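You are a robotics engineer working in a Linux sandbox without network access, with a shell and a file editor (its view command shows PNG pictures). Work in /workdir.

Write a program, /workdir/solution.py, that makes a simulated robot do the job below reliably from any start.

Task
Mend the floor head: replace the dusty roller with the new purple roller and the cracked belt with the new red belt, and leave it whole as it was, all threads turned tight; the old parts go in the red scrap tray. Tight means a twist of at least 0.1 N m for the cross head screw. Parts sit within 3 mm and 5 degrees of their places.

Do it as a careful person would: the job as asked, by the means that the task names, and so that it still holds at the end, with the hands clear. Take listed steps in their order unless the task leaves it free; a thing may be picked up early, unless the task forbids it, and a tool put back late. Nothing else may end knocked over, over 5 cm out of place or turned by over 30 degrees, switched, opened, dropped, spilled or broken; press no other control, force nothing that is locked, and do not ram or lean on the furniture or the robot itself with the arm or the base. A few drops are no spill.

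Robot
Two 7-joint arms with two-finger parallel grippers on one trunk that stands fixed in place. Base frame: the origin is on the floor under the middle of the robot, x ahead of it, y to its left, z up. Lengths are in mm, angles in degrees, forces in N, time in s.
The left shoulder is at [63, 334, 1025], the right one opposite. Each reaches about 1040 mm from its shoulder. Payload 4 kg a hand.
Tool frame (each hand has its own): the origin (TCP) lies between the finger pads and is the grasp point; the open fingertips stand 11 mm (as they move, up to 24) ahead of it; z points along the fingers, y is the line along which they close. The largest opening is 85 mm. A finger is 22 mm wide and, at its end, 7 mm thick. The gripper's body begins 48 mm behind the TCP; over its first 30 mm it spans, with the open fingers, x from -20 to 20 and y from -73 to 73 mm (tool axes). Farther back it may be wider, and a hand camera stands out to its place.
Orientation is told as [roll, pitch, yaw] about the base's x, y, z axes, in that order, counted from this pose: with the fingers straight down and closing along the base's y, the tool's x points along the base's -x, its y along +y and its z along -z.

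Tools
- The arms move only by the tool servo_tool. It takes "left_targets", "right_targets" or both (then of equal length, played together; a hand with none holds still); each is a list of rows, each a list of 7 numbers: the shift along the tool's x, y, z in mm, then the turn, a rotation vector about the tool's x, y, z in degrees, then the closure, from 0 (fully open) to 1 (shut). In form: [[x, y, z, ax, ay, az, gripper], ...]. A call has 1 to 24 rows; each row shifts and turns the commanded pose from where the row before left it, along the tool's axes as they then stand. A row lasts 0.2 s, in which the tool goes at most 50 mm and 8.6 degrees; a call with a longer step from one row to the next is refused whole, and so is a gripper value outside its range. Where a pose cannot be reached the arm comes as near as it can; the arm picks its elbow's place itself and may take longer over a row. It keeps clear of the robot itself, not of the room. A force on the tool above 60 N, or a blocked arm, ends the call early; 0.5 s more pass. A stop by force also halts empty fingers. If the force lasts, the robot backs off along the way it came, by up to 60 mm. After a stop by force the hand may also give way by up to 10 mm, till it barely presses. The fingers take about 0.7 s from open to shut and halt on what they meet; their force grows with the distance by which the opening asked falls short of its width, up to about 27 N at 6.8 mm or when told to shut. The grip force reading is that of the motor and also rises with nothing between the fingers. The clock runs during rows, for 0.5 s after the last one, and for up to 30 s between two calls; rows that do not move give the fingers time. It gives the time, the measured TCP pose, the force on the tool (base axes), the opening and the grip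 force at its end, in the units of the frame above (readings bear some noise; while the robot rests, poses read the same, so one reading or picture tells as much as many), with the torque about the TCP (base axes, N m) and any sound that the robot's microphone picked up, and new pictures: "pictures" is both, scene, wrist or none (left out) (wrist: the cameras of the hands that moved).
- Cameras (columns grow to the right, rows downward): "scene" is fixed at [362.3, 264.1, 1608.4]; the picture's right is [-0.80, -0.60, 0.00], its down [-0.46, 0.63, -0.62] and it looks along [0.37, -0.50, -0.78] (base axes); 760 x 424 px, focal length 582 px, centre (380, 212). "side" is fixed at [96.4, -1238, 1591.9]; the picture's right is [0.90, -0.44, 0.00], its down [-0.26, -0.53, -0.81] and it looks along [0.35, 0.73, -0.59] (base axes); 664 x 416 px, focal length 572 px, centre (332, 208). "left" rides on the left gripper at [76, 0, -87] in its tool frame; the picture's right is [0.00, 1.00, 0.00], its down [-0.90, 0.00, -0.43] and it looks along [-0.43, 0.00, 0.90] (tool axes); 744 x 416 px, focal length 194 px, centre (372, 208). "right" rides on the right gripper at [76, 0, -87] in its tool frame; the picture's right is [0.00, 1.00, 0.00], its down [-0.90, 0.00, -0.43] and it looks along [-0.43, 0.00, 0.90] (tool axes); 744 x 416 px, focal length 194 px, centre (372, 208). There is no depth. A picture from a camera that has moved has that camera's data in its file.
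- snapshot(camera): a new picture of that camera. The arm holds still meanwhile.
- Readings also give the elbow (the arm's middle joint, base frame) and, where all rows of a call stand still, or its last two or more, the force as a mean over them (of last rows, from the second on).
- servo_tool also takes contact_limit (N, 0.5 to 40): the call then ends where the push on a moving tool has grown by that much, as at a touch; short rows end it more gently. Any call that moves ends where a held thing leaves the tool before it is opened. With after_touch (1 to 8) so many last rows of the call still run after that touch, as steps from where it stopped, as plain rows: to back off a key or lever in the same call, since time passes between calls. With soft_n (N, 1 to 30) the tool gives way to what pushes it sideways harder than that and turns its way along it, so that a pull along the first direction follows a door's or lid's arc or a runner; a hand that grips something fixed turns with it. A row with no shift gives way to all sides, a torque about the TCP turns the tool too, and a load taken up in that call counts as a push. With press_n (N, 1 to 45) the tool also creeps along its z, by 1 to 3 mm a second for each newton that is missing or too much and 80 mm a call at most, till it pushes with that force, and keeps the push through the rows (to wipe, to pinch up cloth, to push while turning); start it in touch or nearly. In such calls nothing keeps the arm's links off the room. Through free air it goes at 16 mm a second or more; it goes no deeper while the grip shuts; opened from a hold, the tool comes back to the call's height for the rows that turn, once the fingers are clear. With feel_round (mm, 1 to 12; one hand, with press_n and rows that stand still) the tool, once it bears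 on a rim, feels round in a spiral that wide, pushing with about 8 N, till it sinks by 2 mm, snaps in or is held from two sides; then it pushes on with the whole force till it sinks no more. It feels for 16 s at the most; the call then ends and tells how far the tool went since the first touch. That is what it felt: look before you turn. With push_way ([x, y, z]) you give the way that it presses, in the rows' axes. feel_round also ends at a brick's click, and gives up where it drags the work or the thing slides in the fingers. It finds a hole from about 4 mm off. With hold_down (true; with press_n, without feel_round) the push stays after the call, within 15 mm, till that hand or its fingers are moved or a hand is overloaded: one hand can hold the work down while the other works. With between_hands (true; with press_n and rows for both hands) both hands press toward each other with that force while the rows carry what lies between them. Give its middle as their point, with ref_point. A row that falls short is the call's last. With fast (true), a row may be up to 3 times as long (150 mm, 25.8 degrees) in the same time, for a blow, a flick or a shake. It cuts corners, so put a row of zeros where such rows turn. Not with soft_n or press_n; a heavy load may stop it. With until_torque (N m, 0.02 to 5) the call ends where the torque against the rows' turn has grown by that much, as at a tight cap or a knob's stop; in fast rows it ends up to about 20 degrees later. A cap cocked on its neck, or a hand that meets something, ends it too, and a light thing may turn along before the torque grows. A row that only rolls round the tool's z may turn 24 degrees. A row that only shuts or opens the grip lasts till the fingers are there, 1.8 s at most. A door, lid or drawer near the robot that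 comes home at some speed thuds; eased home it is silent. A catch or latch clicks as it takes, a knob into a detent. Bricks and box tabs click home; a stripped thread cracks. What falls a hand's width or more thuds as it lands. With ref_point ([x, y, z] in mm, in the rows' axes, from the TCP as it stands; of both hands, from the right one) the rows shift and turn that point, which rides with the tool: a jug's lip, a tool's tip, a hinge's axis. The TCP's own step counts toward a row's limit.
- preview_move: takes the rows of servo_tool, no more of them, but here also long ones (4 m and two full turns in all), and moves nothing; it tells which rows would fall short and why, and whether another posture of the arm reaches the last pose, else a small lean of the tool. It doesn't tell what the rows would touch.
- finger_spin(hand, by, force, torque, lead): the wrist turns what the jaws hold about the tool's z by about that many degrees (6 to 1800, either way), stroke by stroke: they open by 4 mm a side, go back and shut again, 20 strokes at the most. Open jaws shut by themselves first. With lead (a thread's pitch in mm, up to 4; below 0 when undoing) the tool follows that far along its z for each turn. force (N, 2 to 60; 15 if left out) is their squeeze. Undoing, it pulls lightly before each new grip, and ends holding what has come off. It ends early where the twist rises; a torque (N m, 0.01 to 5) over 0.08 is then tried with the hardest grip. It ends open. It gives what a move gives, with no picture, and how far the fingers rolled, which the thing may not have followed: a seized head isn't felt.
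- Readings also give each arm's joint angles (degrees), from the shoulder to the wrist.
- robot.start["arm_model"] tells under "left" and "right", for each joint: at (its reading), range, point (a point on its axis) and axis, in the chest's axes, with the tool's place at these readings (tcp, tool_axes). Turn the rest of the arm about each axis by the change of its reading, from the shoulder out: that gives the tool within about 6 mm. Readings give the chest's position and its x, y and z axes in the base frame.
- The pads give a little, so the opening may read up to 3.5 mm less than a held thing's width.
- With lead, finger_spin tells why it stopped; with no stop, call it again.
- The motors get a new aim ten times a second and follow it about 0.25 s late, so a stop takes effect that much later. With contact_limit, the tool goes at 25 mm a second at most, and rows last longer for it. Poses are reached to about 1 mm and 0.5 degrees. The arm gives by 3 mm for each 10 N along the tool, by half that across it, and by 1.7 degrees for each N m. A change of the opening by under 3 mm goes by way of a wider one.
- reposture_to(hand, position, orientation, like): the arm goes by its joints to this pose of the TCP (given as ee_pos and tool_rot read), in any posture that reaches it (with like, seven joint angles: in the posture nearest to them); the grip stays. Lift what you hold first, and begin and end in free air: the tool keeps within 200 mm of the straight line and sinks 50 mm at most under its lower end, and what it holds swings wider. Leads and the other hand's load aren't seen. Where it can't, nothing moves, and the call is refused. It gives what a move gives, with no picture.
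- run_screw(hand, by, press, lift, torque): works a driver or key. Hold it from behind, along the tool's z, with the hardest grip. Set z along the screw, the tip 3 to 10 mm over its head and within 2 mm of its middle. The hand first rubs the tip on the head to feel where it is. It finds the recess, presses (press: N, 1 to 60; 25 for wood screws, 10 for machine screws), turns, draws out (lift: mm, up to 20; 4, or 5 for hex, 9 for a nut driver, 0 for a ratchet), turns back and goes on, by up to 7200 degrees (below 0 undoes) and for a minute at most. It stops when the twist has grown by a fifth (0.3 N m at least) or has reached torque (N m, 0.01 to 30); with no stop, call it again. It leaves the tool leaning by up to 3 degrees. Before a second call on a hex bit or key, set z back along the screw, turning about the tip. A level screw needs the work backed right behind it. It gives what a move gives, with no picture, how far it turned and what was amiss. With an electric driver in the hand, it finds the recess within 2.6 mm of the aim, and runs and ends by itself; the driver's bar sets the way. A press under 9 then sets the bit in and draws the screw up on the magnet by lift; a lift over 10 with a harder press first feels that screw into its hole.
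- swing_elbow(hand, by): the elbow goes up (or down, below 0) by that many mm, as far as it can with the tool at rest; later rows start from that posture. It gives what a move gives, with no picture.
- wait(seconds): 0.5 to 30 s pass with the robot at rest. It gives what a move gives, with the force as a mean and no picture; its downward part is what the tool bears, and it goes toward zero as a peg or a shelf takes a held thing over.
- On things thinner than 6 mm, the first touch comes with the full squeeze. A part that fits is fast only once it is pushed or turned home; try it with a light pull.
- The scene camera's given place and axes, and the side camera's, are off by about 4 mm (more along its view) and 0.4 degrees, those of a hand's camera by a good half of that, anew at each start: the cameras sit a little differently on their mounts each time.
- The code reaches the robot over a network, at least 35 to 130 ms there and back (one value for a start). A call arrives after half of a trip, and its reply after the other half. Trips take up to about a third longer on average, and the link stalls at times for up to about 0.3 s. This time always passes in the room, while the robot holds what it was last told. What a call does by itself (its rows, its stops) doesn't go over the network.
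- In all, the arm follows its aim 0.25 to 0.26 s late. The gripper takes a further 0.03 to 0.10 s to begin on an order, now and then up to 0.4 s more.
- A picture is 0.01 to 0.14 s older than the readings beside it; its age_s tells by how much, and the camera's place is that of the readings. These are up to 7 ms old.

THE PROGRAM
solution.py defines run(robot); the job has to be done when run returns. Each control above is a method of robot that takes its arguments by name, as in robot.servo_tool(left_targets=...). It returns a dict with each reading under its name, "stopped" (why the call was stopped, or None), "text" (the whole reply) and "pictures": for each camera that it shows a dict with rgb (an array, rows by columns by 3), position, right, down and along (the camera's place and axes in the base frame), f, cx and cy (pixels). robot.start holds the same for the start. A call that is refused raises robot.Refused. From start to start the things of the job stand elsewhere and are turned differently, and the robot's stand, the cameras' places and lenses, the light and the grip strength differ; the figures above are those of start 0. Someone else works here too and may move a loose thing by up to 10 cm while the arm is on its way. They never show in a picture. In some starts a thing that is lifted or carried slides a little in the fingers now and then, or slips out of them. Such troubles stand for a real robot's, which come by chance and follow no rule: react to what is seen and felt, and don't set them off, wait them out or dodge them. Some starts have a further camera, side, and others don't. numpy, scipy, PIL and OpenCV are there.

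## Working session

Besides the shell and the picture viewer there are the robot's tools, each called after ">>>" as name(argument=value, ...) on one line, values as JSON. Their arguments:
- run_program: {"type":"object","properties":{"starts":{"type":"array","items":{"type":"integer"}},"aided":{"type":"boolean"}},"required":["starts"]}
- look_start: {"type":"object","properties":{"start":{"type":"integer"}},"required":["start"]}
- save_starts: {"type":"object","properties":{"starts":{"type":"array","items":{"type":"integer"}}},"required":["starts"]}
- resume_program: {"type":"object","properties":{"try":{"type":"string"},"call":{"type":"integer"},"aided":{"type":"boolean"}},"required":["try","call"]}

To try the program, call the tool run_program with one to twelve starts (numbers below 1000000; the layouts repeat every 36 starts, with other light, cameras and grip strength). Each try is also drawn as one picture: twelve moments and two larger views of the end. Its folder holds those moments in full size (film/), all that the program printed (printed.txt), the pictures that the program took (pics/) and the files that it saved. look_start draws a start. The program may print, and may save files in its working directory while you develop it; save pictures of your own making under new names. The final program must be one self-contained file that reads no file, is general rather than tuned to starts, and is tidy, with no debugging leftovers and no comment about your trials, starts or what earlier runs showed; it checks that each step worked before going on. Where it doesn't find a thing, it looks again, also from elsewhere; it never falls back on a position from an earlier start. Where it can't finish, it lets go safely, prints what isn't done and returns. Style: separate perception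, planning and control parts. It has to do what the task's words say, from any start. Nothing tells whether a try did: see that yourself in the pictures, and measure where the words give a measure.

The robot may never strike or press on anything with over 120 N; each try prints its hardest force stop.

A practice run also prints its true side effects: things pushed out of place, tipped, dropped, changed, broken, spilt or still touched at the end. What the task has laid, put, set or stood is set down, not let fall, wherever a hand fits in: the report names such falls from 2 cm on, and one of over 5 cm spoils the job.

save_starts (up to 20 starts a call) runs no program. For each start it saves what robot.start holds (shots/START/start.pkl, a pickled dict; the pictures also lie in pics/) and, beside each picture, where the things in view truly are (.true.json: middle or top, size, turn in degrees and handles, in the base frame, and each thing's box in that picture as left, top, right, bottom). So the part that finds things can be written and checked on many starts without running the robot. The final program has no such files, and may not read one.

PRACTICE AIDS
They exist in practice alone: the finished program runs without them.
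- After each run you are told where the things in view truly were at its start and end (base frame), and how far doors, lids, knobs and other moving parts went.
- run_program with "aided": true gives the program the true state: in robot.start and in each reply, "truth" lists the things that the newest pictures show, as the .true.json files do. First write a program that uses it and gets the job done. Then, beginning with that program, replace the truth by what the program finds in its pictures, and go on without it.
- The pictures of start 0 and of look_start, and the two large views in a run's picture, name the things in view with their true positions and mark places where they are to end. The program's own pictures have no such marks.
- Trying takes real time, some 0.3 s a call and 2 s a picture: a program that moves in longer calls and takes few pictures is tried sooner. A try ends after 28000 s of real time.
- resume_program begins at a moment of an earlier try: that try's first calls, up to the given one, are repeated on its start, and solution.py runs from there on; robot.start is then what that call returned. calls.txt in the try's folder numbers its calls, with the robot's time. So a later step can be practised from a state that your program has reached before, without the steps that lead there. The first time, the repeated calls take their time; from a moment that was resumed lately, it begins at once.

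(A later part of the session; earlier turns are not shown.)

>>> run_program(starts=[401,422,424,426,427,397,400,402,403,404,410,417], aided=true)

```text
start 401: the program ran to its end; ended at 697 s after 340 calls; force stops 0; side effects: none; picture: runs/108_start401/film.png
truly, at the start (base frame, mm): purple roller middle [552.0, -298.0, 743.0], turned -90.0 degrees; red belt middle [584.0, -485.0, 741.0], turned -90.0 degrees; yellow belt cover middle [685.0, -196.0, 767.0], turned -90.0 degrees; grey sole plate middle [685.0, -313.0, 786.0], turned -90.0 degrees; cross head screw middle [693.0, -238.0, 781.0], turned -90.0 degrees; cross head screw middle [693.0, -404.0, 781.0], turned -90.0 degrees; cross head screw middle [741.0, -255.0, 781.0], turned -90.0 degrees; cross head screw middle [741.0, -390.0, 781.0], turned -90.0 degrees; dusty roller middle [647.0, -303.0, 760.0], turned -90.0 degrees; scrap top [658.0, -620.0, 724.0], turned -90.0 degrees; electric cross screwdriver middle [829.0, -510.0, 879.0], turned -90.0 degrees; red scrap tray middle [658.0, -620.0, 732.0], turned -90.0 degrees; way bar (green end pushed in: it drives in; red: o middle [834.0, -510.0, 828.0], slid to -5.0 (shut -5.0, open 5.0); yellow bristle strip middle [610.0, -775.0, 785.0], turned -90.0 degrees; address label middle [713.0, 200.0, 795.0], turned -90.0 degrees; green bristle strip middle [660.0, -775.0, 785.0], turned -90.0 degrees
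truly, at the end (base frame, mm): purple roller middle [552.0, -298.0, 743.0], turned -90.0 degrees; red belt middle [570.0, -481.0, 740.0], turned -92.0 degrees; yellow belt cover middle [646.0, -91.0, 747.0], turned -90.0 degrees; grey sole plate middle [751.0, -332.0, 792.0], turned -90.0 degrees; cross head screw middle [760.0, -257.0, 787.0], turned -179.0 degrees; cross head screw middle [759.0, -423.0, 787.0], turned -66.0 degrees; cross head screw middle [808.0, -274.0, 788.0], turned -156.0 degrees; cross head screw middle [808.0, -409.0, 788.0], turned 144.0 degrees; dusty roller middle [637.0, -447.0, 744.0], turned 2.0 degrees; cracked belt middle [659.0, -592.0, 737.0], turned -90.0 degrees; scrap top [658.0, -621.0, 724.0], turned -90.0 degrees; electric cross screwdriver middle [830.0, -511.0, 879.0], turned -90.0 degrees; way bar (green end pushed in: it drives in; red: o middle [834.0, -511.0, 828.0], slid to -5.0 (shut -5.0, open 5.0); leaflet middle [893.0, -215.0, 868.0], turned -85.0 degrees; electric cross screwdriver shaft middle [828.0, -510.0, 775.0], turned to 11338.6 degrees (shut 0.0, open 360.0); red scrap tray middle [658.0, -621.0, 732.0], turned -90.0 degrees
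truly, parts that move: way bar (green end pushed in: it drives in; red: o slides from -5 (shut) to 5 (open) mm: -5 at the start, -5 to -5 on the way, -5 at the end; blue mailer right front ear turns from 90 (shut) to 0 (open) degrees: -0 at the start, -0 to -0 on the way, -0 at the end; blue mailer right outer wall turns from 90 (shut) to 0 (open) degrees: -0 at the start, -0 to -0 on the way, -0 at the end; blue mailer right wall top turns from 90 (shut) to 0 (open) degrees: 0 at the start, 0 to 0 on the way, 0 at the end; blue mailer front wall turns from 90 (shut) to 0 (open) degrees: 0 at the start, 0 to 0 on the way, 0 at the end; blue mailer right inner wall turns from 90 (shut) to 0 (open) degrees: 0 at the start, 0 to 0 on the way, 0 at the end; electric cross screwdriver shaft turns from 0 (shut) to 360 (open) degrees: 0 at the start, 0 to 11338.6 on the way, 11338.6 at the end
FAILED ['6:fingers missed the dusty rolle', '6:fingers missed the dusty rolle']

start 422: the program ran to its end; ended at 588 s after 310 calls; force stops 0; side effects: none; picture: runs/108_start422/film.png
truly, at the start (base frame, mm): purple roller middle [552.0, -248.0, 743.0], turned -90.0 degrees; red belt middle [584.0, -435.0, 741.0], turned -90.0 degrees; yellow belt cover middle [685.0, -146.0, 767.0], turned -90.0 degrees; grey sole plate middle [685.0, -263.0, 786.0], turned -90.0 degrees; cross head screw middle [693.0, -188.0, 781.0], turned -90.0 degrees; cross head screw middle [693.0, -354.0, 781.0], turned -90.0 degrees; cross head screw middle [741.0, -205.0, 781.0], turned -90.0 degrees; dusty roller middle [647.0, -253.0, 760.0], turned -90.0 degrees; scrap top [658.0, -570.0, 724.0], turned -90.0 degrees; yellow bristle strip middle [610.0, -725.0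, 785.0], turned -90.0 degrees; green bristle strip middle [660.0, -725.0, 785.0], turned -90.0 degrees; red scrap tray middle [658.0, -570.0, 732.0], turned -90.0 degrees; electric cross screwdriver middle [829.0, -460.0, 879.0], turned -90.0 degrees; green bristle strip middle [710.0, -725.0, 785.0], turned -90.0 degrees; way bar (green end pushed in: it drives in; red: o middle [834.0, -460.0, 828.0], slid to -5.0 (shut -5.0, open 5.0); yellow bristle strip middle [760.0, -725.0, 785.0], turned -90.0 degrees
truly, at the end (base frame, mm): purple roller middle [647.0, -253.0, 760.0], turned -90.0 degrees; red belt middle [584.0, -435.0, 741.0], turned -90.0 degrees; yellow belt cover middle [645.0, -41.0, 747.0], turned -90.0 degrees; grey sole plate middle [752.0, -280.0, 792.0], turned -90.0 degrees; cross head screw middle [759.0, -205.0, 787.0], turned -14.0 degrees; cross head screw middle [759.0, -371.0, 787.0], turned 153.0 degrees; cross head screw middle [807.0, -222.0, 788.0], turned -133.0 degrees; cross head screw middle [807.0, -357.0, 788.0], turned -122.0 degrees; dusty roller middle [666.0, -589.0, 743.0], turned -179.0 degrees; cracked belt middle [659.0, -544.0, 737.0], turned -89.0 degrees; scrap top [658.0, -569.0, 724.0], turned -90.0 degrees; leaflet middle [897.0, -170.0, 868.0], turned -89.0 degrees; electric cross screwdriver middle [828.0, -459.0, 879.0], turned -89.0 degrees; way bar (green end pushed in: it drives in; red: o middle [833.0, -459.0, 829.0], slid to -5.0 (shut -5.0, open 5.0); electric cross screwdriver shaft middle [828.0, -460.0, 775.0], turned to 13490.1 degrees (shut 0.0, open 360.0); blue mailer right front ear middle [476.0, 461.0, 721.0], turned to -0.0 degrees (shut 90.0, open 0.0)
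truly, parts that move: way bar (green end pushed in: it drives in; red: o slides from -5 (shut) to 5 (open) mm: -5 at the start, -5 to -5 on the way, -5 at the end; blue mailer right front ear turns from 90 (shut) to 0 (open) degrees: -0 at the start, -0 to -0 on the way, -0 at the end; blue mailer right wall top turns from 90 (shut) to 0 (open) degrees: 0 at the start, 0 to 0 on the way, 0 at the end; blue mailer right inner wall turns from 90 (shut) to 0 (open) degrees: 0 at the start, 0 to 0 on the way, 0 at the end; blue mailer right outer wall turns from 90 (shut) to 0 (open) degrees: -0 at the start, -0 to -0 on the way, -0 at the end; electric cross screwdriver shaft turns from 0 (shut) to 360 (open) degrees: 0 at the start, 0 to 13490.1 on the way, 13490.1 at the end; blue mailer front wall turns from 90 (shut) to 0 (open) degrees: 0 at the start, 0 to 0 on the way, 0 at the end
ok 2

start 424: the program ran to its end; ended at 761 s after 389 calls; force stops 0; side effects: none; picture: runs/108_start424/film.png
truly, at the start (base frame, mm): purple roller middle [552.0, -298.0, 743.0], turned -90.0 degrees; red belt middle [584.0, -485.0, 741.0], turned -90.0 degrees; yellow belt cover middle [685.0, -196.0, 767.0], turned -90.0 degrees; grey sole plate middle [685.0, -313.0, 786.0], turned -90.0 degrees; dusty roller middle [647.0, -303.0, 760.0], turned -90.0 degrees; scrap top [658.0, -620.0, 724.0], turned -90.0 degrees; electric cross screwdriver middle [829.0, -510.0, 879.0], turned -90.0 degrees; red scrap tray middle [658.0, -620.0, 732.0], turned -90.0 degrees; address label middle [713.0, 200.0, 795.0], turned -90.0 degrees
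truly, at the end (base frame, mm): purple roller middle [647.0, -303.0, 760.0], turned -90.0 degrees; red belt middle [584.0, -485.0, 741.0], turned -90.0 degrees; yellow belt cover middle [644.0, -93.0, 747.0], turned -90.0 degrees; grey sole plate middle [752.0, -331.0, 792.0], turned -90.0 degrees; cross head screw middle [759.0, -257.0, 787.0], turned 125.0 degrees; cross head screw middle [759.0, -423.0, 787.0], turned -78.0 degrees; cross head screw middle [807.0, -274.0, 788.0], turned -86.0 degrees; cross head screw middle [807.0, -409.0, 788.0], turned 81.0 degrees; dusty roller middle [663.0, -635.0, 742.0], turned -179.0 degrees; cracked belt middle [657.0, -593.0, 737.0], turned -90.0 degrees; scrap top [658.0, -620.0, 724.0], turned -90.0 degrees; leaflet middle [903.0, -201.0, 868.0], turned -87.0 degrees; way bar (green end pushed in: it drives in; red: o middle [834.0, -510.0, 828.0], slid to -5.0 (shut -5.0, open 5.0); electric cross screwdriver middle [831.0, -510.0, 879.0], turned -90.0 degrees; electric cross screwdriver shaft middle [828.0, -510.0, 775.0], turned to 11194.7 degrees (shut 0.0, open 360.0); blue mailer right front ear middle [477.0, 411.0, 721.0], turned to -0.0 degrees (shut 90.0, open 0.0)
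truly, parts that move: blue mailer right front ear turns from 90 (shut) to 0 (open) degrees: -0 at the start, -0 to -0 on the way, -0 at the end; blue mailer right outer wall turns from 90 (shut) to 0 (open) degrees: -0 at the start, -0 to -0 on the way, -0 at the end; blue mailer right wall top turns from 90 (shut) to 0 (open) degrees: 0 at the start, 0 to 0 on the way, 0 at the end; blue mailer front wall turns from 90 (shut) to 0 (open) degrees: 0 at the start, 0 to 0 on the way, 0 at the end; blue mailer right inner wall turns from 90 (shut) to 0 (open) degrees: 0 at the start, 0 to 0 on the way, 0 at the end; blue mailer right back ear turns from 90 (shut) to 0 (open) degrees: 0 at the start, 0 to 0 on the way, 0 at the end; blue mailer back wall turns from 90 (shut) to 0 (open) degrees: -0 at the start, -0 to -0 on the way, -0 at the end; electric cross screwdriver shaft turns from 0 (shut) to 360 (open) degrees: 0 at the start, 0 to 11194.7 on the way, 11194.7 at the end
ok 5

start 426: the program ran to its end; ended at 718 s after 340 calls; force stops 0; side effects: none; picture: runs/108_start426/film.png
truly, at the start (base frame, mm): purple roller middle [552.0, -298.0, 743.0], turned -90.0 degrees; red belt middle [584.0, -485.0, 741.0], turned -90.0 degrees; yellow belt cover middle [685.0, -196.0, 767.0], turned -90.0 degrees; grey sole plate middle [685.0, -313.0, 786.0], turned -90.0 degrees; cross head screw middle [693.0, -238.0, 781.0], turned -90.0 degrees; cross head screw middle [741.0, -255.0, 781.0], turned -90.0 degrees; dusty roller middle [647.0, -303.0, 760.0], turned -90.0 degrees; scrap top [658.0, -620.0, 724.0], turned -90.0 degrees; red scrap tray middle [658.0, -620.0, 732.0], turned -90.0 degrees; yellow bristle strip middle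 [610.0, -775.0, 785.0], turned -90.0 degrees; electric cross screwdriver middle [829.0, -510.0, 879.0], turned -90.0 degrees; green bristle strip middle [660.0, -775.0, 785.0], turned -90.0 degrees; way bar (green end pushed in: it drives in; red: o middle [834.0, -510.0, 828.0], slid to -5.0 (shut -5.0, open 5.0); green bristle strip middle [710.0, -775.0, 785.0], turned -90.0 degrees; electric cross screwdriver shaft middle [828.0, -510.0, 775.0], turned to 0.0 degrees (shut 0.0, open 360.0); yellow bristle strip middle [760.0, -775.0, 785.0], turned -90.0 degrees
truly, at the end (base frame, mm): purple roller middle [552.0, -298.0, 743.0], turned -90.0 degrees; red belt middle [584.0, -485.0, 741.0], turned -90.0 degrees; yellow belt cover middle [645.0, -91.0, 747.0], turned -90.0 degrees; grey sole plate middle [750.0, -331.0, 792.0], turned -90.0 degrees; cross head screw middle [760.0, -257.0, 787.0], turned -151.0 degrees; cross head screw middle [759.0, -423.0, 787.0], turned -36.0 degrees; cross head screw middle [807.0, -274.0, 788.0], turned -151.0 degrees; cross head screw middle [807.0, -409.0, 788.0], turned -51.0 degrees; dusty roller middle [681.0, -653.0, 749.0], turned -179.0 degrees; cracked belt middle [659.0, -595.0, 737.0], turned -89.0 degrees; scrap top [658.0, -621.0, 724.0], turned -90.0 degrees; electric cross screwdriver middle [826.0, -512.0, 879.0], turned -91.0 degrees; way bar (green end pushed in: it drives in; red: o middle [832.0, -512.0, 829.0], slid to -5.0 (shut -5.0, open 5.0); leaflet middle [899.0, -235.0, 868.0], turned -94.0 degrees; electric cross screwdriver shaft middle [827.0, -511.0, 775.0], turned to 11639.9 degrees (shut 0.0, open 360.0); red scrap tray middle [658.0, -621.0, 732.0], turned -90.0 degrees
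truly, parts that move: way bar (green end pushed in: it drives in; red: o slides from -5 (shut) to 5 (open) mm: -5 at the start, -5 to -5 on the way, -5 at the end; electric cross screwdriver shaft turns from 0 (shut) to 360 (open) degrees: 0 at the start, 0 to 11639.9 on the way, 11639.9 at the end; blue mailer right front ear turns from 90 (shut) to 0 (open) degrees: -0 at the start, -0 to -0 on the way, -0 at the end; blue mailer right outer wall turns from 90 (shut) to 0 (open) degrees: -0 at the start, -0 to -0 on the way, -0 at the end; blue mailer right wall top turns from 90 (shut) to 0 (open) degrees: 0 at the start, 0 to 0 on the way, 0 at the end; blue mailer front wall turns from 90 (shut) to 0 (open) degrees: 0 at the start, 0 to 0 on the way, 0 at the end; blue mailer right inner wall turns from 90 (shut) to 0 (open) degrees: 0 at the start, 0 to 0 on the way, 0 at the end
FAILED ['6:fingers missed the dusty rolle', '6:fingers missed the dusty rolle']

start 427: the program ran to its end; ended at 711 s after 410 calls; force stops 0; side effects: fh roll on the floor; picture: runs/108_start427/film.png
truly, at the start (base frame, mm): purple roller middle [552.0, -248.0, 743.0], turned -90.0 degrees; red belt middle [584.0, -435.0, 741.0], turned -90.0 degrees; yellow belt cover middle [685.0, -146.0, 767.0], turned -90.0 degrees; grey sole plate middle [685.0, -263.0, 786.0], turned -90.0 degrees; dusty roller middle [647.0, -253.0, 760.0], turned -90.0 degrees; scrap top [658.0, -570.0, 724.0], turned -90.0 degrees; electric cross screwdriver middle [829.0, -460.0, 879.0], turned -90.0 degrees; red scrap tray middle [658.0, -570.0, 732.0], turned -90.0 degrees; yellow bristle strip middle [610.0, -725.0, 785.0], turned -90.0 degrees; address label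 middle [713.0, 250.0, 795.0], turned -90.0 degrees; way bar (green end pushed in: it drives in; red: o middle [834.0, -460.0, 828.0], slid to -5.0 (shut -5.0, open 5.0); leaflet middle [903.0, -100.0, 868.0], turned -91.0 degrees; green bristle strip middle [660.0, -725.0, 785.0], turned -90.0 degrees
truly, at the end (base frame, mm): purple roller middle [164.0, -254.0, 18.0], turned -106.0 degrees; red belt middle [584.0, -435.0, 741.0], turned -90.0 degrees; yellow belt cover middle [646.0, -42.0, 747.0], turned -90.0 degrees; grey sole plate middle [752.0, -281.0, 792.0], turned -90.0 degrees; cross head screw middle [758.0, -206.0, 787.0], turned 168.0 degrees; cross head screw middle [759.0, -372.0, 787.0], turned 90.0 degrees; cross head screw middle [806.0, -223.0, 788.0], turned -93.0 degrees; cross head screw middle [807.0, -358.0, 788.0], turned 162.0 degrees; dusty roller middle [657.0, -587.0, 743.0], turned 1.0 degrees; cracked belt middle [659.0, -542.0, 737.0], turned -90.0 degrees; scrap top [658.0, -571.0, 724.0], turned -90.0 degrees; yellow bristle strip middle [610.0, -725.0, 785.0], turned -90.0 degrees; green bristle strip middle [660.0, -725.0, 785.0], turned -90.0 degrees; green bristle strip middle [710.0, -725.0, 785.0], turned -90.0 degrees; red scrap tray middle [658.0, -571.0, 732.0], turned -90.0 degrees; yellow bristle strip middle [760.0, -725.0, 785.0], turned -90.0 degrees
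truly, parts that move: way bar (green end pushed in: it drives in; red: o slides from -5 (shut) to 5 (open) mm: -5 at the start, -5 to -5 on the way, -5 at the end; blue mailer right front ear turns from 90 (shut) to 0 (open) degrees: -0 at the start, -0 to -0 on the way, -0 at the end; blue mailer right wall top turns from 90 (shut) to 0 (open) degrees: 0 at the start, 0 to 0 on the way, 0 at the end; blue mailer right inner wall turns from 90 (shut) to 0 (open) degrees: 0 at the start, 0 to 0 on the way, 0 at the end; blue mailer right outer wall turns from 90 (shut) to 0 (open) degrees: -0 at the start, -0 to -0 on the way, -0 at the end; blue mailer front wall turns from 90 (shut) to 0 (open) degrees: 0 at the start, 0 to 0 on the way, 0 at the end; blue mailer right back ear turns from 90 (shut) to 0 (open) degrees: 0 at the start, 0 to 0 on the way, 0 at the end; electric cross screwdriver shaft turns from 0 (shut) to 360 (open) degrees: 0 at the start, 0 to 11599.9 on the way, 11599.9 at the end
FAILED ['7:new roller is not to be seen', '7:new roller is not to be seen']

start 397: the program ran to its end; ended at 751 s after 364 calls; force stops 0; side effects: none; picture: runs/108_start397/film.png
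truly, at the start (base frame, mm): purple roller middle [552.0, -248.0, 743.0], turned -90.0 degrees; red belt middle [619.0, -402.0, 733.0], turned 72.0 degrees; yellow belt cover middle [685.0, -146.0, 767.0], turned -90.0 degrees; grey sole plate middle [685.0, -263.0, 786.0], turned -90.0 degrees; dusty roller middle [647.0, -253.0, 760.0], turned -90.0 degrees; scrap top [658.0, -570.0, 724.0], turned -90.0 degrees; red scrap tray middle [658.0, -570.0, 732.0], turned -90.0 degrees; electric cross screwdriver middle [829.0, -460.0, 879.0], turned -90.0 degrees; yellow bristle strip middle [610.0, -725.0, 785.0], turned -90.0 degrees; green bristle strip middle [660.0, -725.0, 785.0], turned -90.0 degrees
truly, at the end (base frame, mm): purple roller middle [552.0, -248.0, 743.0], turned -90.0 degrees; red belt middle [643.0, -27.0, 733.0], turned 30.0 degrees; yellow belt cover middle [541.0, -19.0, 747.0], turned 180.0 degrees; grey sole plate middle [750.0, -279.0, 792.0], turned -90.0 degrees; cross head screw middle [758.0, -203.0, 787.0], turned 152.0 degrees; cross head screw middle [758.0, -369.0, 787.0], turned 110.0 degrees; cross head screw middle [805.0, -221.0, 788.0], turned -121.0 degrees; cross head screw middle [806.0, -355.0, 788.0], turned 108.0 degrees; dusty roller middle [669.0, -446.0, 754.0], turned -150.0 degrees; cracked belt middle [657.0, -545.0, 737.0], turned -90.0 degrees; scrap top [658.0, -570.0, 724.0], turned -90.0 degrees; electric cross screwdriver middle [830.0, -459.0, 879.0], turned -90.0 degrees; leaflet middle [886.0, -96.0, 868.0], turned -86.0 degrees; way bar (green end pushed in: it drives in; red: o middle [834.0, -459.0, 828.0], slid to -5.0 (shut -5.0, open 5.0); electric cross screwdriver shaft middle [828.0, -459.0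, 775.0], turned to 11224.6 degrees (shut 0.0, open 360.0); red scrap tray middle [658.0, -570.0, 732.0], turned -90.0 degrees
truly, parts that move: blue mailer right front ear turns from 90 (shut) to 0 (open) degrees: -0 at the start, -0 to -0 on the way, -0 at the end; blue mailer right wall top turns from 90 (shut) to 0 (open) degrees: 0 at the start, 0 to 0 on the way, 0 at the end; blue mailer right inner wall turns from 90 (shut) to 0 (open) degrees: 0 at the start, 0 to 0 on the way, 0 at the end; blue mailer right outer wall turns from 90 (shut) to 0 (open) degrees: -0 at the start, -0 to -0 on the way, -0 at the end; blue mailer front wall turns from 90 (shut) to 0 (open) degrees: 0 at the start, 0 to 0 on the way, 0 at the end; blue mailer right back ear turns from 90 (shut) to 0 (open) degrees: 0 at the start, 0 to 0 on the way, 0 at the end; way bar (green end pushed in: it drives in; red: o slides from -5 (shut) to 5 (open) mm: -5 at the start, -5 to -5 on the way, -5 at the end; electric cross screwdriver shaft turns from 0 (shut) to 360 (open) degrees: 0 at the start, 0 to 11224.6 on the way, 11224.6 at the end
FAILED ['6:fingers missed the dusty rolle', '6:fingers missed the dusty rolle']

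start 400: the program ran to its end; ended at 703 s after 338 calls; force stops 0; side effects: fh roll worn is still touched; picture: runs/108_start400/film.png
truly, at the start (base frame, mm): purple roller middle [552.0, -248.0, 743.0], turned -90.0 degrees; red belt middle [544.0, -407.0, 733.0], turned 82.0 degrees; yellow belt cover middle [685.0, -146.0, 767.0], turned -90.0 degrees; grey sole plate middle [685.0, -263.0, 786.0], turned -90.0 degrees; dusty roller middle [647.0, -253.0, 760.0], turned -90.0 degrees; scrap top [658.0, -570.0, 724.0], turned -90.0 degrees; red scrap tray middle [658.0, -570.0, 732.0], turned -90.0 degrees; address label middle [713.0, 250.0, 795.0], turned -90.0 degrees; yellow bristle strip middle [610.0, -725.0, 785.0], turned -90.0 degrees; electric cross screwdriver middle [829.0, -460.0, 879.0], turned -90.0 degrees; green bristle strip middle [660.0, -725.0, 785.0], turned -90.0 degrees; label feeder middle [761.0, 250.0, 757.0], turned -90.0 degrees; blue mailer right inner wall middle [560.0, 381.0, 721.0], turned to 0.0 degrees (shut 90.0, open 0.0); green bristle strip middle [710.0, -725.0, 785.0], turned -90.0 degrees
truly, at the end (base frame, mm): purple roller middle [552.0, -248.0, 743.0], turned -90.0 degrees; red belt middle [544.0, -407.0, 733.0], turned 82.0 degrees; yellow belt cover middle [645.0, -42.0, 747.0], turned -90.0 degrees; grey sole plate middle [752.0, -281.0, 792.0], turned -90.0 degrees; cross head screw middle [759.0, -207.0, 787.0], turned -71.0 degrees; cross head screw middle [759.0, -373.0, 787.0], turned -169.0 degrees; cross head screw middle [807.0, -224.0, 788.0], turned 54.0 degrees; cross head screw middle [807.0, -359.0, 788.0], turned -6.0 degrees; dusty roller middle [642.0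, -262.0, 789.0], turned -93.0 degrees; cracked belt middle [661.0, -543.0, 737.0], turned -89.0 degrees; scrap top [659.0, -570.0, 724.0], turned -90.0 degrees; electric cross screwdriver middle [830.0, -461.0, 879.0], turned -90.0 degrees; way bar (green end pushed in: it drives in; red: o middle [834.0, -461.0, 828.0], slid to -5.0 (shut -5.0, open 5.0); electric cross screwdriver shaft middle [828.0, -461.0, 775.0], turned to 12169.5 degrees (shut 0.0, open 360.0); leaflet middle [904.0, -98.0, 868.0], turned -93.0 degrees; red scrap tray middle [659.0, -570.0, 732.0], turned -90.0 degrees
truly, parts that move: blue mailer right inner wall turns from 90 (shut) to 0 (open) degrees: 0 at the start, 0 to 0 on the way, 0 at the end; blue mailer right front ear turns from 90 (shut) to 0 (open) degrees: -0 at the start, -0 to -0 on the way, -0 at the end; blue mailer right wall top turns from 90 (shut) to 0 (open) degrees: 0 at the start, 0 to 0 on the way, 0 at the end; blue mailer right outer wall turns from 90 (shut) to 0 (open) degrees: -0 at the start, -0 to -0 on the way, -0 at the end; blue mailer front wall turns from 90 (shut) to 0 (open) degrees: 0 at the start, 0 to 0 on the way, 0 at the end; blue mailer right back ear turns from 90 (shut) to 0 (open) degrees: 0 at the start, 0 to 0 on the way, 0 at the end; way bar (green end pushed in: it drives in; red: o slides from -5 (shut) to 5 (open) mm: -5 at the start, -5 to -5 on the way, -5 at the end; electric cross screwdriver shaft turns from 0 (shut) to 360 (open) degrees: 0 at the start, 0 to 12169.5 on the way, 12169.5 at the end
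FAILED ['6:left arm was stopped (stopped ', '6:fingers missed the dusty rolle']

start 402: the program ran to its end; ended at 708 s after 341 calls; force stops 0; side effects: none; picture: runs/108_start402/film.png
truly, at the start (base frame, mm): purple roller middle [552.0, -248.0, 743.0], turned -90.0 degrees; red belt middle [535.0, -479.0, 724.0], turned -5.0 degrees; yellow belt cover middle [685.0, -146.0, 767.0], turned -90.0 degrees; grey sole plate middle [685.0, -263.0, 786.0], turned -90.0 degrees; cross head screw middle [693.0, -188.0, 781.0], turned -90.0 degrees; cross head screw middle [693.0, -354.0, 781.0], turned -90.0 degrees; dusty roller middle [647.0, -253.0, 760.0], turned -90.0 degrees; scrap top [658.0, -570.0, 724.0], turned -90.0 degrees; electric cross screwdriver middle [829.0, -460.0, 879.0], turned -90.0 degrees; red scrap tray middle [658.0, -570.0, 732.0], turned -90.0 degrees; address label middle [713.0, 250.0, 795.0], turned -90.0 degrees; way bar (green end pushed in: it drives in; red: o middle [834.0, -460.0, 828.0], slid to -5.0 (shut -5.0, open 5.0); yellow bristle strip middle [610.0, -725.0, 785.0], turned -90.0 degrees; green bristle strip middle [660.0, -725.0, 785.0], turned -90.0 degrees
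truly, at the end (base frame, mm): purple roller middle [552.0, -247.0, 743.0], turned -90.0 degrees; red belt middle [535.0, -479.0, 724.0], turned 105.0 degrees; yellow belt cover middle [645.0, -43.0, 747.0], turned -90.0 degrees; grey sole plate middle [753.0, -281.0, 792.0], turned -90.0 degrees; cross head screw middle [760.0, -207.0, 787.0], turned -20.0 degrees; cross head screw middle [760.0, -373.0, 787.0], turned 146.0 degrees; cross head screw middle [808.0, -224.0, 788.0], turned -115.0 degrees; cross head screw middle [808.0, -359.0, 788.0], turned -126.0 degrees; dusty roller middle [590.0, -501.0, 743.0], turned 1.0 degrees; cracked belt middle [659.0, -549.0, 737.0], turned -90.0 degrees; scrap top [658.0, -576.0, 724.0], turned -91.0 degrees; electric cross screwdriver middle [830.0, -463.0, 879.0], turned -91.0 degrees; way bar (green end pushed in: it drives in; red: o middle [834.0, -462.0, 828.0], slid to -5.0 (shut -5.0, open 5.0); leaflet middle [897.0, -123.0, 868.0], turned -91.0 degrees; electric cross screwdriver shaft middle [828.0, -461.0, 775.0], turned to 11860.7 degrees (shut 0.0, open 360.0); red scrap tray middle [658.0, -576.0, 732.0], turned -91.0 degrees
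truly, parts that move: way bar (green end pushed in: it drives in; red: o slides from -5 (shut) to 5 (open) mm: -5 at the start, -5 to -5 on the way, -5 at the end; blue mailer right front ear turns from 90 (shut) to 0 (open) degrees: -0 at the start, -0 to -0 on the way, -0 at the end; blue mailer right wall top turns from 90 (shut) to 0 (open) degrees: 0 at the start, 0 to 0 on the way, 0 at the end; blue mailer right inner wall turns from 90 (shut) to 0 (open) degrees: 0 at the start, 0 to 0 on the way, 0 at the end; blue mailer right outer wall turns from 90 (shut) to 0 (open) degrees: -0 at the start, -0 to -0 on the way, -0 at the end; blue mailer front wall turns from 90 (shut) to 0 (open) degrees: 0 at the start, 0 to 0 on the way, 0 at the end; electric cross screwdriver shaft turns from 0 (shut) to 360 (open) degrees: 0 at the start, 0 to 11860.7 on the way, 11860.7 at the end; blue mailer right back ear turns from 90 (shut) to 0 (open) degrees: 0 at the start, 0 to 0 on the way, 0 at the end
FAILED ['6:fingers missed the dusty rolle', '6:fingers missed the dusty rolle']

start 403: the program ran to its end; ended at 788 s after 412 calls; force stops 0; side effects: none; picture: runs/108_start403/film.png
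truly, at the start (base frame, mm): purple roller middle [552.0, -248.0, 743.0], turned -90.0 degrees; red belt middle [500.0, -442.0, 724.0], turned 11.0 degrees; yellow belt cover middle [685.0, -146.0, 767.0], turned -90.0 degrees; grey sole plate middle [685.0, -263.0, 786.0], turned -90.0 degrees; cross head screw middle [693.0, -188.0, 781.0], turned -90.0 degrees; cross head screw middle [693.0, -354.0, 781.0], turned -90.0 degrees; cross head screw middle [741.0, -205.0, 781.0], turned -90.0 degrees; dusty roller middle [647.0, -253.0, 760.0], turned -90.0 degrees; scrap top [658.0, -570.0, 724.0], turned -90.0 degrees; yellow bristle strip middle [610.0, -725.0, 785.0], turned -90.0 degrees; red scrap tray middle [658.0, -570.0, 732.0], turned -90.0 degrees; green bristle strip middle [660.0, -725.0, 785.0], turned -90.0 degrees; electric cross screwdriver middle [829.0, -460.0, 879.0], turned -90.0 degrees; green bristle strip middle [710.0, -725.0, 785.0], turned -90.0 degrees; way bar (green end pushed in: it drives in; red: o middle [834.0, -460.0, 828.0], slid to -5.0 (shut -5.0, open 5.0); yellow bristle strip middle [760.0, -725.0, 785.0], turned -90.0 degrees
truly, at the end (base frame, mm): purple roller middle [647.0, -253.0, 760.0], turned -90.0 degrees; red belt middle [500.0, -442.0, 724.0], turned 11.0 degrees; yellow belt cover middle [644.0, -42.0, 747.0], turned -90.0 degrees; grey sole plate middle [751.0, -282.0, 792.0], turned -90.0 degrees; cross head screw middle [759.0, -206.0, 787.0], turned 4.0 degrees; cross head screw middle [759.0, -372.0, 787.0], turned -157.0 degrees; cross head screw middle [806.0, -223.0, 788.0], turned 45.0 degrees; cross head screw middle [807.0, -358.0, 788.0], turned 95.0 degrees; dusty roller middle [668.0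, -587.0, 743.0], turned -179.0 degrees; cracked belt middle [658.0, -544.0, 737.0], turned -90.0 degrees; scrap top [658.0, -570.0, 724.0], turned -90.0 degrees; leaflet middle [906.0, -162.0, 868.0], turned -89.0 degrees; electric cross screwdriver middle [829.0, -459.0, 879.0], turned -90.0 degrees; way bar (green end pushed in: it drives in; red: o middle [834.0, -459.0, 828.0], slid to -5.0 (shut -5.0, open 5.0); electric cross screwdriver shaft middle [828.0, -460.0, 775.0], turned to 11613.0 degrees (shut 0.0, open 360.0); blue mailer right front ear middle [477.0, 461.0, 721.0], turned to -0.0 degrees (shut 90.0, open 0.0)
truly, parts that move: way bar (green end pushed in: it drives in; red: o slides from -5 (shut) to 5 (open) mm: -5 at the start, -5 to -5 on the way, -5 at the end; blue mailer right front ear turns from 90 (shut) to 0 (open) degrees: -0 at the start, -0 to -0 on the way, -0 at the end; blue mailer right wall top turns from 90 (shut) to 0 (open) degrees: 0 at the start, 0 to 0 on the way, 0 at the end; blue mailer right inner wall turns from 90 (shut) to 0 (open) degrees: 0 at the start, 0 to 0 on the way, 0 at the end; blue mailer right outer wall turns from 90 (shut) to 0 (open) degrees: -0 at the start, -0 to -0 on the way, -0 at the end; electric cross screwdriver shaft turns from 0 (shut) to 360 (open) degrees: 0 at the start, 0 to 11613 on the way, 11613 at the end; blue mailer front wall turns from 90 (shut) to 0 (open) degrees: 0 at the start, 0 to 0 on the way, 0 at the end
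ok 3

start 404: the program ran to its end; ended at 563 s after 295 calls; force stops 0; side effects: none; picture: runs/108_start404/film.png
truly, at the start (base frame, mm): purple roller middle [552.0, -248.0, 743.0], turned -90.0 degrees; red belt middle [499.0, -423.0, 724.0], turned -29.0 degrees; yellow belt cover middle [685.0, -146.0, 767.0], turned -90.0 degrees; grey sole plate middle [685.0, -263.0, 786.0], turned -90.0 degrees; cross head screw middle [693.0, -188.0, 781.0], turned -90.0 degrees; cross head screw middle [741.0, -205.0, 781.0], turned -90.0 degrees; dusty roller middle [647.0, -253.0, 760.0], turned -90.0 degrees; scrap top [658.0, -570.0, 724.0], turned -90.0 degrees; electric cross screwdriver middle [829.0, -460.0, 879.0], turned -90.0 degrees; red scrap tray middle [658.0, -570.0, 732.0], turned -90.0 degrees; way bar (green end pushed in: it drives in; red: o middle [834.0, -460.0, 828.0], slid to -5.0 (shut -5.0, open 5.0); yellow bristle strip middle [610.0, -725.0, 785.0], turned -90.0 degrees
truly, at the end (base frame, mm): purple roller middle [647.0, -253.0, 760.0], turned -90.0 degrees; red belt middle [499.0, -423.0, 724.0], turned -29.0 degrees; yellow belt cover middle [644.0, -43.0, 747.0], turned -90.0 degrees; grey sole plate middle [750.0, -280.0, 792.0], turned -90.0 degrees; cross head screw middle [759.0, -204.0, 787.0], turned -40.0 degrees; cross head screw middle [759.0, -371.0, 787.0], turned -91.0 degrees; cross head screw middle [807.0, -221.0, 788.0], turned -160.0 degrees; cross head screw middle [806.0, -356.0, 788.0], turned -117.0 degrees; dusty roller middle [661.0, -586.0, 742.0], turned -180.0 degrees; cracked belt middle [659.0, -546.0, 737.0], turned -90.0 degrees; scrap top [658.0, -570.0,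 724.0], turned -90.0 degrees; leaflet middle [897.0, -160.0, 868.0], turned -86.0 degrees; way bar (green end pushed in: it drives in; red: o middle [834.0, -460.0, 828.0], slid to -5.0 (shut -5.0, open 5.0); electric cross screwdriver middle [829.0, -460.0, 879.0], turned -90.0 degrees; electric cross screwdriver shaft middle [828.0, -460.0, 775.0], turned to 11573.2 degrees (shut 0.0, open 360.0); blue mailer right front ear middle [476.0, 461.0, 721.0], turned to -0.0 degrees (shut 90.0, open 0.0)
truly, parts that move: way bar (green end pushed in: it drives in; red: o slides from -5 (shut) to 5 (open) mm: -5 at the start, -5 to -5 on the way, -5 at the end; blue mailer right front ear turns from 90 (shut) to 0 (open) degrees: -0 at the start, -0 to -0 on the way, -0 at the end; blue mailer right wall top turns from 90 (shut) to 0 (open) degrees: 0 at the start, 0 to 0 on the way, 0 at the end; blue mailer right inner wall turns from 90 (shut) to 0 (open) degrees: 0 at the start, 0 to 0 on the way, 0 at the end; blue mailer right outer wall turns from 90 (shut) to 0 (open) degrees: -0 at the start, -0 to -0 on the way, -0 at the end; blue mailer front wall turns from 90 (shut) to 0 (open) degrees: 0 at the start, 0 to 0 on the way, 0 at the end; blue mailer right back ear turns from 90 (shut) to 0 (open) degrees: 0 at the start, 0 to 0 on the way, 0 at the end; electric cross screwdriver shaft turns from 0 (shut) to 360 (open) degrees: 0 at the start, 0 to 11573.3 on the way, 11573.2 at the end
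ok 2

start 410: the program ran to its end; ended at 704 s after 352 calls; force stops 0; side effects: none; picture: runs/108_start410/film.png
truly, at the start (base frame, mm): purple roller middle [552.0, -248.0, 743.0], turned -90.0 degrees; red belt middle [627.0, -402.0, 733.0], turned -84.0 degrees; yellow belt cover middle [685.0, -146.0, 767.0], turned -90.0 degrees; grey sole plate middle [685.0, -263.0, 786.0], turned -90.0 degrees; dusty roller middle [647.0, -253.0, 760.0], turned -90.0 degrees; scrap top [658.0, -570.0, 724.0], turned -90.0 degrees; electric cross screwdriver middle [829.0, -460.0, 879.0], turned -90.0 degrees; red scrap tray middle [658.0, -570.0, 732.0], turned -90.0 degrees; way bar (green end pushed in: it drives in; red: o middle [834.0, -460.0, 828.0], slid to -5.0 (shut -5.0, open 5.0); address label middle [713.0, 250.0, 795.0], turned -90.0 degrees; yellow bristle strip middle [610.0, -725.0, 785.0], turned -90.0 degrees; electric cross screwdriver shaft middle [828.0, -460.0, 775.0], turned to 0.0 degrees (shut 0.0, open 360.0); green bristle strip middle [660.0, -725.0, 785.0], turned -90.0 degrees; leaflet middle [894.0, -168.0, 868.0], turned -87.0 degrees
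truly, at the end (base frame, mm): purple roller middle [551.0, -248.0, 743.0], turned -90.0 degrees; red belt middle [625.0, -404.0, 733.0], turned -82.0 degrees; yellow belt cover middle [644.0, -42.0, 747.0], turned -90.0 degrees; grey sole plate middle [755.0, -281.0, 792.0], turned -90.0 degrees; cross head screw middle [762.0, -206.0, 789.0], turned 54.0 degrees; cross head screw middle [761.0, -372.0, 787.0], turned -92.0 degrees; cross head screw middle [810.0, -223.0, 788.0], turned 66.0 degrees; cross head screw middle [809.0, -358.0, 788.0], turned -158.0 degrees; dusty roller middle [622.0, -416.0, 764.0], turned -61.0 degrees; cracked belt middle [656.0, -546.0, 737.0], turned -90.0 degrees; scrap top [658.0, -572.0, 724.0], turned -90.0 degrees; electric cross screwdriver middle [830.0, -461.0, 879.0], turned -90.0 degrees; way bar (green end pushed in: it drives in; red: o middle [834.0, -461.0, 828.0], slid to -5.0 (shut -5.0, open 5.0); leaflet middle [894.0, -168.0, 868.0], turned -87.0 degrees; electric cross screwdriver shaft middle [828.0, -461.0, 775.0], turned to 12374.9 degrees (shut 0.0, open 360.0); red scrap tray middle [658.0, -572.0, 732.0], turned -90.0 degrees
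truly, parts that move: way bar (green end pushed in: it drives in; red: o slides from -5 (shut) to 5 (open) mm: -5 at the start, -5 to -5 on the way, -5 at the end; electric cross screwdriver shaft turns from 0 (shut) to 360 (open) degrees: 0 at the start, 0 to 12374.9 on the way, 12374.9 at the end; blue mailer right front ear turns from 90 (shut) to 0 (open) degrees: -0 at the start, -0 to -0 on the way, -0 at the end; blue mailer right wall top turns from 90 (shut) to 0 (open) degrees: 0 at the start, 0 to 0 on the way, 0 at the end; blue mailer right inner wall turns from 90 (shut) to 0 (open) degrees: 0 at the start, 0 to 0 on the way, 0 at the end; blue mailer right outer wall turns from 90 (shut) to 0 (open) degrees: -0 at the start, -0 to -0 on the way, -0 at the end; blue mailer front wall turns from 90 (shut) to 0 (open) degrees: 0 at the start, 0 to 0 on the way, 0 at the end; blue mailer right back ear turns from 90 (shut) to 0 (open) degrees: 0 at the start, 0 to 0 on the way, 0 at the end
FAILED ['6:fingers missed the dusty rolle', '6:fingers missed the dusty rolle']

start 417: the program ran to its end; ended at 671 s after 354 calls; force stops 0; side effects: none; picture: runs/108_start417/film.png
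truly, at the start (base frame, mm): purple roller middle [552.0, -248.0, 743.0], turned -90.0 degrees; red belt middle [617.0, -486.0, 733.0], turned 106.0 degrees; yellow belt cover middle [685.0, -146.0, 767.0], turned -90.0 degrees; grey sole plate middle [685.0, -263.0, 786.0], turned -90.0 degrees; dusty roller middle [647.0, -253.0, 760.0], turned -90.0 degrees; scrap top [658.0, -570.0, 724.0], turned -90.0 degrees; electric cross screwdriver middle [829.0, -460.0, 879.0], turned -90.0 degrees; red scrap tray middle [658.0, -570.0, 732.0], turned -90.0 degrees; yellow bristle strip middle [610.0, -725.0, 785.0], turned -90.0 degrees; way bar (green end pushed in: it drives in; red: o middle [834.0, -460.0, 828.0], slid to -5.0 (shut -5.0, open 5.0); green bristle strip middle [660.0, -725.0, 785.0], turned -90.0 degrees; address label middle [713.0, 250.0, 795.0], turned -90.0 degrees; green bristle strip middle [710.0, -725.0, 785.0], turned -90.0 degrees; yellow bristle strip middle [760.0, -725.0, 785.0], turned -90.0 degrees; label feeder middle [761.0, 250.0, 757.0], turned -90.0 degrees
truly, at the end (base frame, mm): purple roller middle [647.0, -253.0, 760.0], turned -90.0 degrees; red belt middle [617.0, -486.0, 733.0], turned 106.0 degrees; yellow belt cover middle [645.0, -43.0, 747.0], turned -90.0 degrees; grey sole plate middle [751.0, -281.0, 792.0], turned -90.0 degrees; cross head screw middle [759.0, -206.0, 787.0], turned 154.0 degrees; cross head screw middle [759.0, -372.0, 787.0], turned -14.0 degrees; cross head screw middle [806.0, -222.0, 788.0], turned 47.0 degrees; cross head screw middle [807.0, -358.0, 788.0], turned -86.0 degrees; dusty roller middle [663.0, -588.0, 743.0], turned -179.0 degrees; scrap top [658.0, -568.0, 724.0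], turned -90.0 degrees; leaflet middle [922.0, -117.0, 868.0], turned -87.0 degrees; way bar (green end pushed in: it drives in; red: o middle [835.0, -461.0, 828.0], slid to -5.0 (shut -5.0, open 5.0); electric cross screwdriver middle [831.0, -461.0, 879.0], turned -90.0 degrees; electric cross screwdriver shaft middle [828.0, -461.0, 775.0], turned to 11674.9 degrees (shut 0.0, open 360.0); blue mailer right front ear middle [477.0, 461.0, 721.0], turned to -0.0 degrees (shut 90.0, open 0.0); blue mailer right inner wall middle [560.0, 381.0, 721.0], turned to 0.0 degrees (shut 90.0, open 0.0)
truly, parts that move: way bar (green end pushed in: it drives in; red: o slides from -5 (shut) to 5 (open) mm: -5 at the start, -5 to -5 on the way, -5 at the end; blue mailer right front ear turns from 90 (shut) to 0 (open) degrees: -0 at the start, -0 to -0 on the way, -0 at the end; blue mailer right wall top turns from 90 (shut) to 0 (open) degrees: 0 at the start, 0 to 0 on the way, 0 at the end; blue mailer right inner wall turns from 90 (shut) to 0 (open) degrees: 0 at the start, 0 to 0 on the way, 0 at the end; blue mailer right outer wall turns from 90 (shut) to 0 (open) degrees: -0 at the start, -0 to -0 on the way, -0 at the end; blue mailer front wall turns from 90 (shut) to 0 (open) degrees: 0 at the start, 0 to 0 on the way, 0 at the end; electric cross screwdriver shaft turns from 0 (shut) to 360 (open) degrees: 0 at the start, 0 to 11674.9 on the way, 11674.9 at the end
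ok 2
```

```bash
cd /workdir; for s in 401 426 397 400 402 410 422 424 427 403 404 417; do echo "== $s"; grep -E "^(DROP|SPOT (dusty|new roller)|SETBACK)" runs/108_start$s/log.txt | sed -n '/DROP/,$p' | grep -v "SETBACK the DROP" | sed 's/SETBACK //; s/ dusty roller//; s/the //' | cut -c1-130 | uniq | head -8; done
```

```text
== 401
DROP [ 624.2 -478.5  809. ]
SPOT None | T [637, -447, 744] 2.0 159
fingers missed the
SPOT None | T [637, -447, 744] 2.0 159
fingers missed the
SPOT None | T [637, -447, 744] 2.0 159
fingers missed the
SPOT None | T [637, -447, 744] 2.0 159
== 426
DROP [ 645.8 -621.9  801.7]
SPOT None | T [681, -653, 749] -179.0 81
fingers missed the
SPOT None | T [681, -653, 749] -179.0 81
fingers missed the
SPOT None | T [681, -653, 749] -179.0 81
fingers missed the
SPOT None | T [681, -653, 749] -179.0 81
== 397
DROP [ 642.4 -466.1  825.8]
SPOT None | T [669, -446, 754] -150.0 11
fingers missed the
SPOT None | T [669, -446, 754] -150.0 11
fingers missed the
SPOT None | T [669, -446, 754] -150.0 11
fingers missed the
SPOT None | T [669, -446, 754] -150.0 11
== 400
DROP [ 648.7 -265.4  834.2]
SPOT None | T [646, -256, 787] -91.0 42
fingers missed the
SPOT None | T [646, -259, 788] -91.0 42
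fingers missed the
SPOT None | T [647, -262, 788] -90.0 42
left arm was stopped (stopped in row 2 (left hand): the held thing left the tool; the commanded pose is now the measured one)
SPOT None | T [641, -261, 789] -94.0 47
== 402
DROP [ 623.9 -430.7  815.2]
SPOT None | T [590, -501, 743] 1.0 6
fingers missed the
SPOT None | T [590, -501, 743] 1.0 6
fingers missed the
SPOT None | T [590, -501, 743] 1.0 6
fingers missed the
SPOT None | T [590, -501, 743] 1.0 6
== 410
DROP [ 621.4 -432.1  807. ]
SPOT None | T [622, -416, 764] -61.0 64
fingers missed the
SPOT None | T [622, -416, 764] -61.0 64
fingers missed the
SPOT None | T [622, -416, 764] -61.0 64
fingers missed the
SPOT None | T [622, -416, 764] -61.0 64
== 422
DROP [ 648.4 -266.2  824.7]
SPOT None | T [647, -247, 780] -90.0 11
SPOT new roller [ 552.9 -247.4  742.4] [-0.  -0.   0.2] | T [552, -248, 743] -90.0 0
DROP new roller [ 646.2 -264.5  819.9]
SPOT new roller [ 649.3 -250.   790. ] [-3.1 91.5  4.4] | T [649, -250, 790] -85.0 90
== 424
DROP [ 647.8 -335.6  832.7]
SPOT None | T [636, -298, 791] -85.0 48
fingers missed the
SPOT None | T [647, -304, 782] -90.0 46
fingers missed the
SPOT None | T [647, -303, 782] -90.0 45
SPOT new roller [ 553.  -298.   742.9] [0.1 1.  0. ] | T [552, -298, 743] -90.0 0
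DROP new roller [ 575.4 -311.4  806.6]
== 427
DROP [ 648.4 -266.   829.7]
SPOT None | T [647, -251, 780] -90.0 10
SPOT new roller [ 552.8 -248.   742.7] [0.  1.5 0. ] | T [552, -248, 743] -90.0 0
DROP new roller [ 553.5 -260.8  786.8]
SPOT new roller None | T [164, -254, 18] -106.0 146
new roller is not to be seen
SPOT new roller None | T [164, -254, 18] -106.0 146
new roller is not to be seen
== 403
DROP [ 648.4 -265.9  830.2]
SPOT None | T [647, -244, 779] -90.0 13
SPOT new roller [ 552.8 -247.7  742.5] [-0.   0.5  0.1] | T [552, -248, 743] -90.0 0
DROP new roller [ 648.7 -265.3  815.4]
SPOT new roller [ 647.6 -248.   788.5] [  3.4 -44.5  -1.2] | T [647, -248, 788] -90.0 46
SPOT new roller [641.1  89.2 738.8] [-41.5 -58.9 -61.5] | T [640, 89, 739] -160.0 67
SPOT new roller [635.6  58.6 738.1] [ 58.6 -57.8  76.4] | T [634, 58, 739] 1.0 74
SPOT new roller [633.7  67.4 738.2] [ 37.3 -37.   84.7] | T [633, 67, 739] 0.0 48
== 404
DROP [ 645.1 -266.8  832.8]
SPOT None | T [647, -253, 773] -90.0 7
SPOT new roller [ 551.1 -248.7  742.5] [0.1 1.  0.1] | T [552, -248, 743] -90.0 0
DROP new roller [ 550.8 -262.2  783.4]
SPOT new roller [ 551.8 -249.3  742.5] [ 0.3 -0.5  0.2] | T [553, -248, 743] -90.0 0
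== 417
DROP [ 644.2 -301.6  828.6]
SPOT None | T [647, -250, 780] -90.0 10
SPOT new roller [ 550.9 -247.5  742.8] [0.2 1.  0.1] | T [552, -248, 743] -90.0 0
DROP new roller [ 645.  -266.9  817.8]
SPOT new roller [ 646.  -252.1  782.3] [ 0.2 46.5  0.3] | T [647, -253, 782] -90.0 46
SPOT new roller [638.4  85.4 738.5] [ 30.3  44.1 -65.5] | T [639, 84, 739] -160.0 51
SPOT new roller [658.5  50.2 738.6] [ 70.2  69.9 -68.9] | T [659, 49, 739] 180.0 92
```

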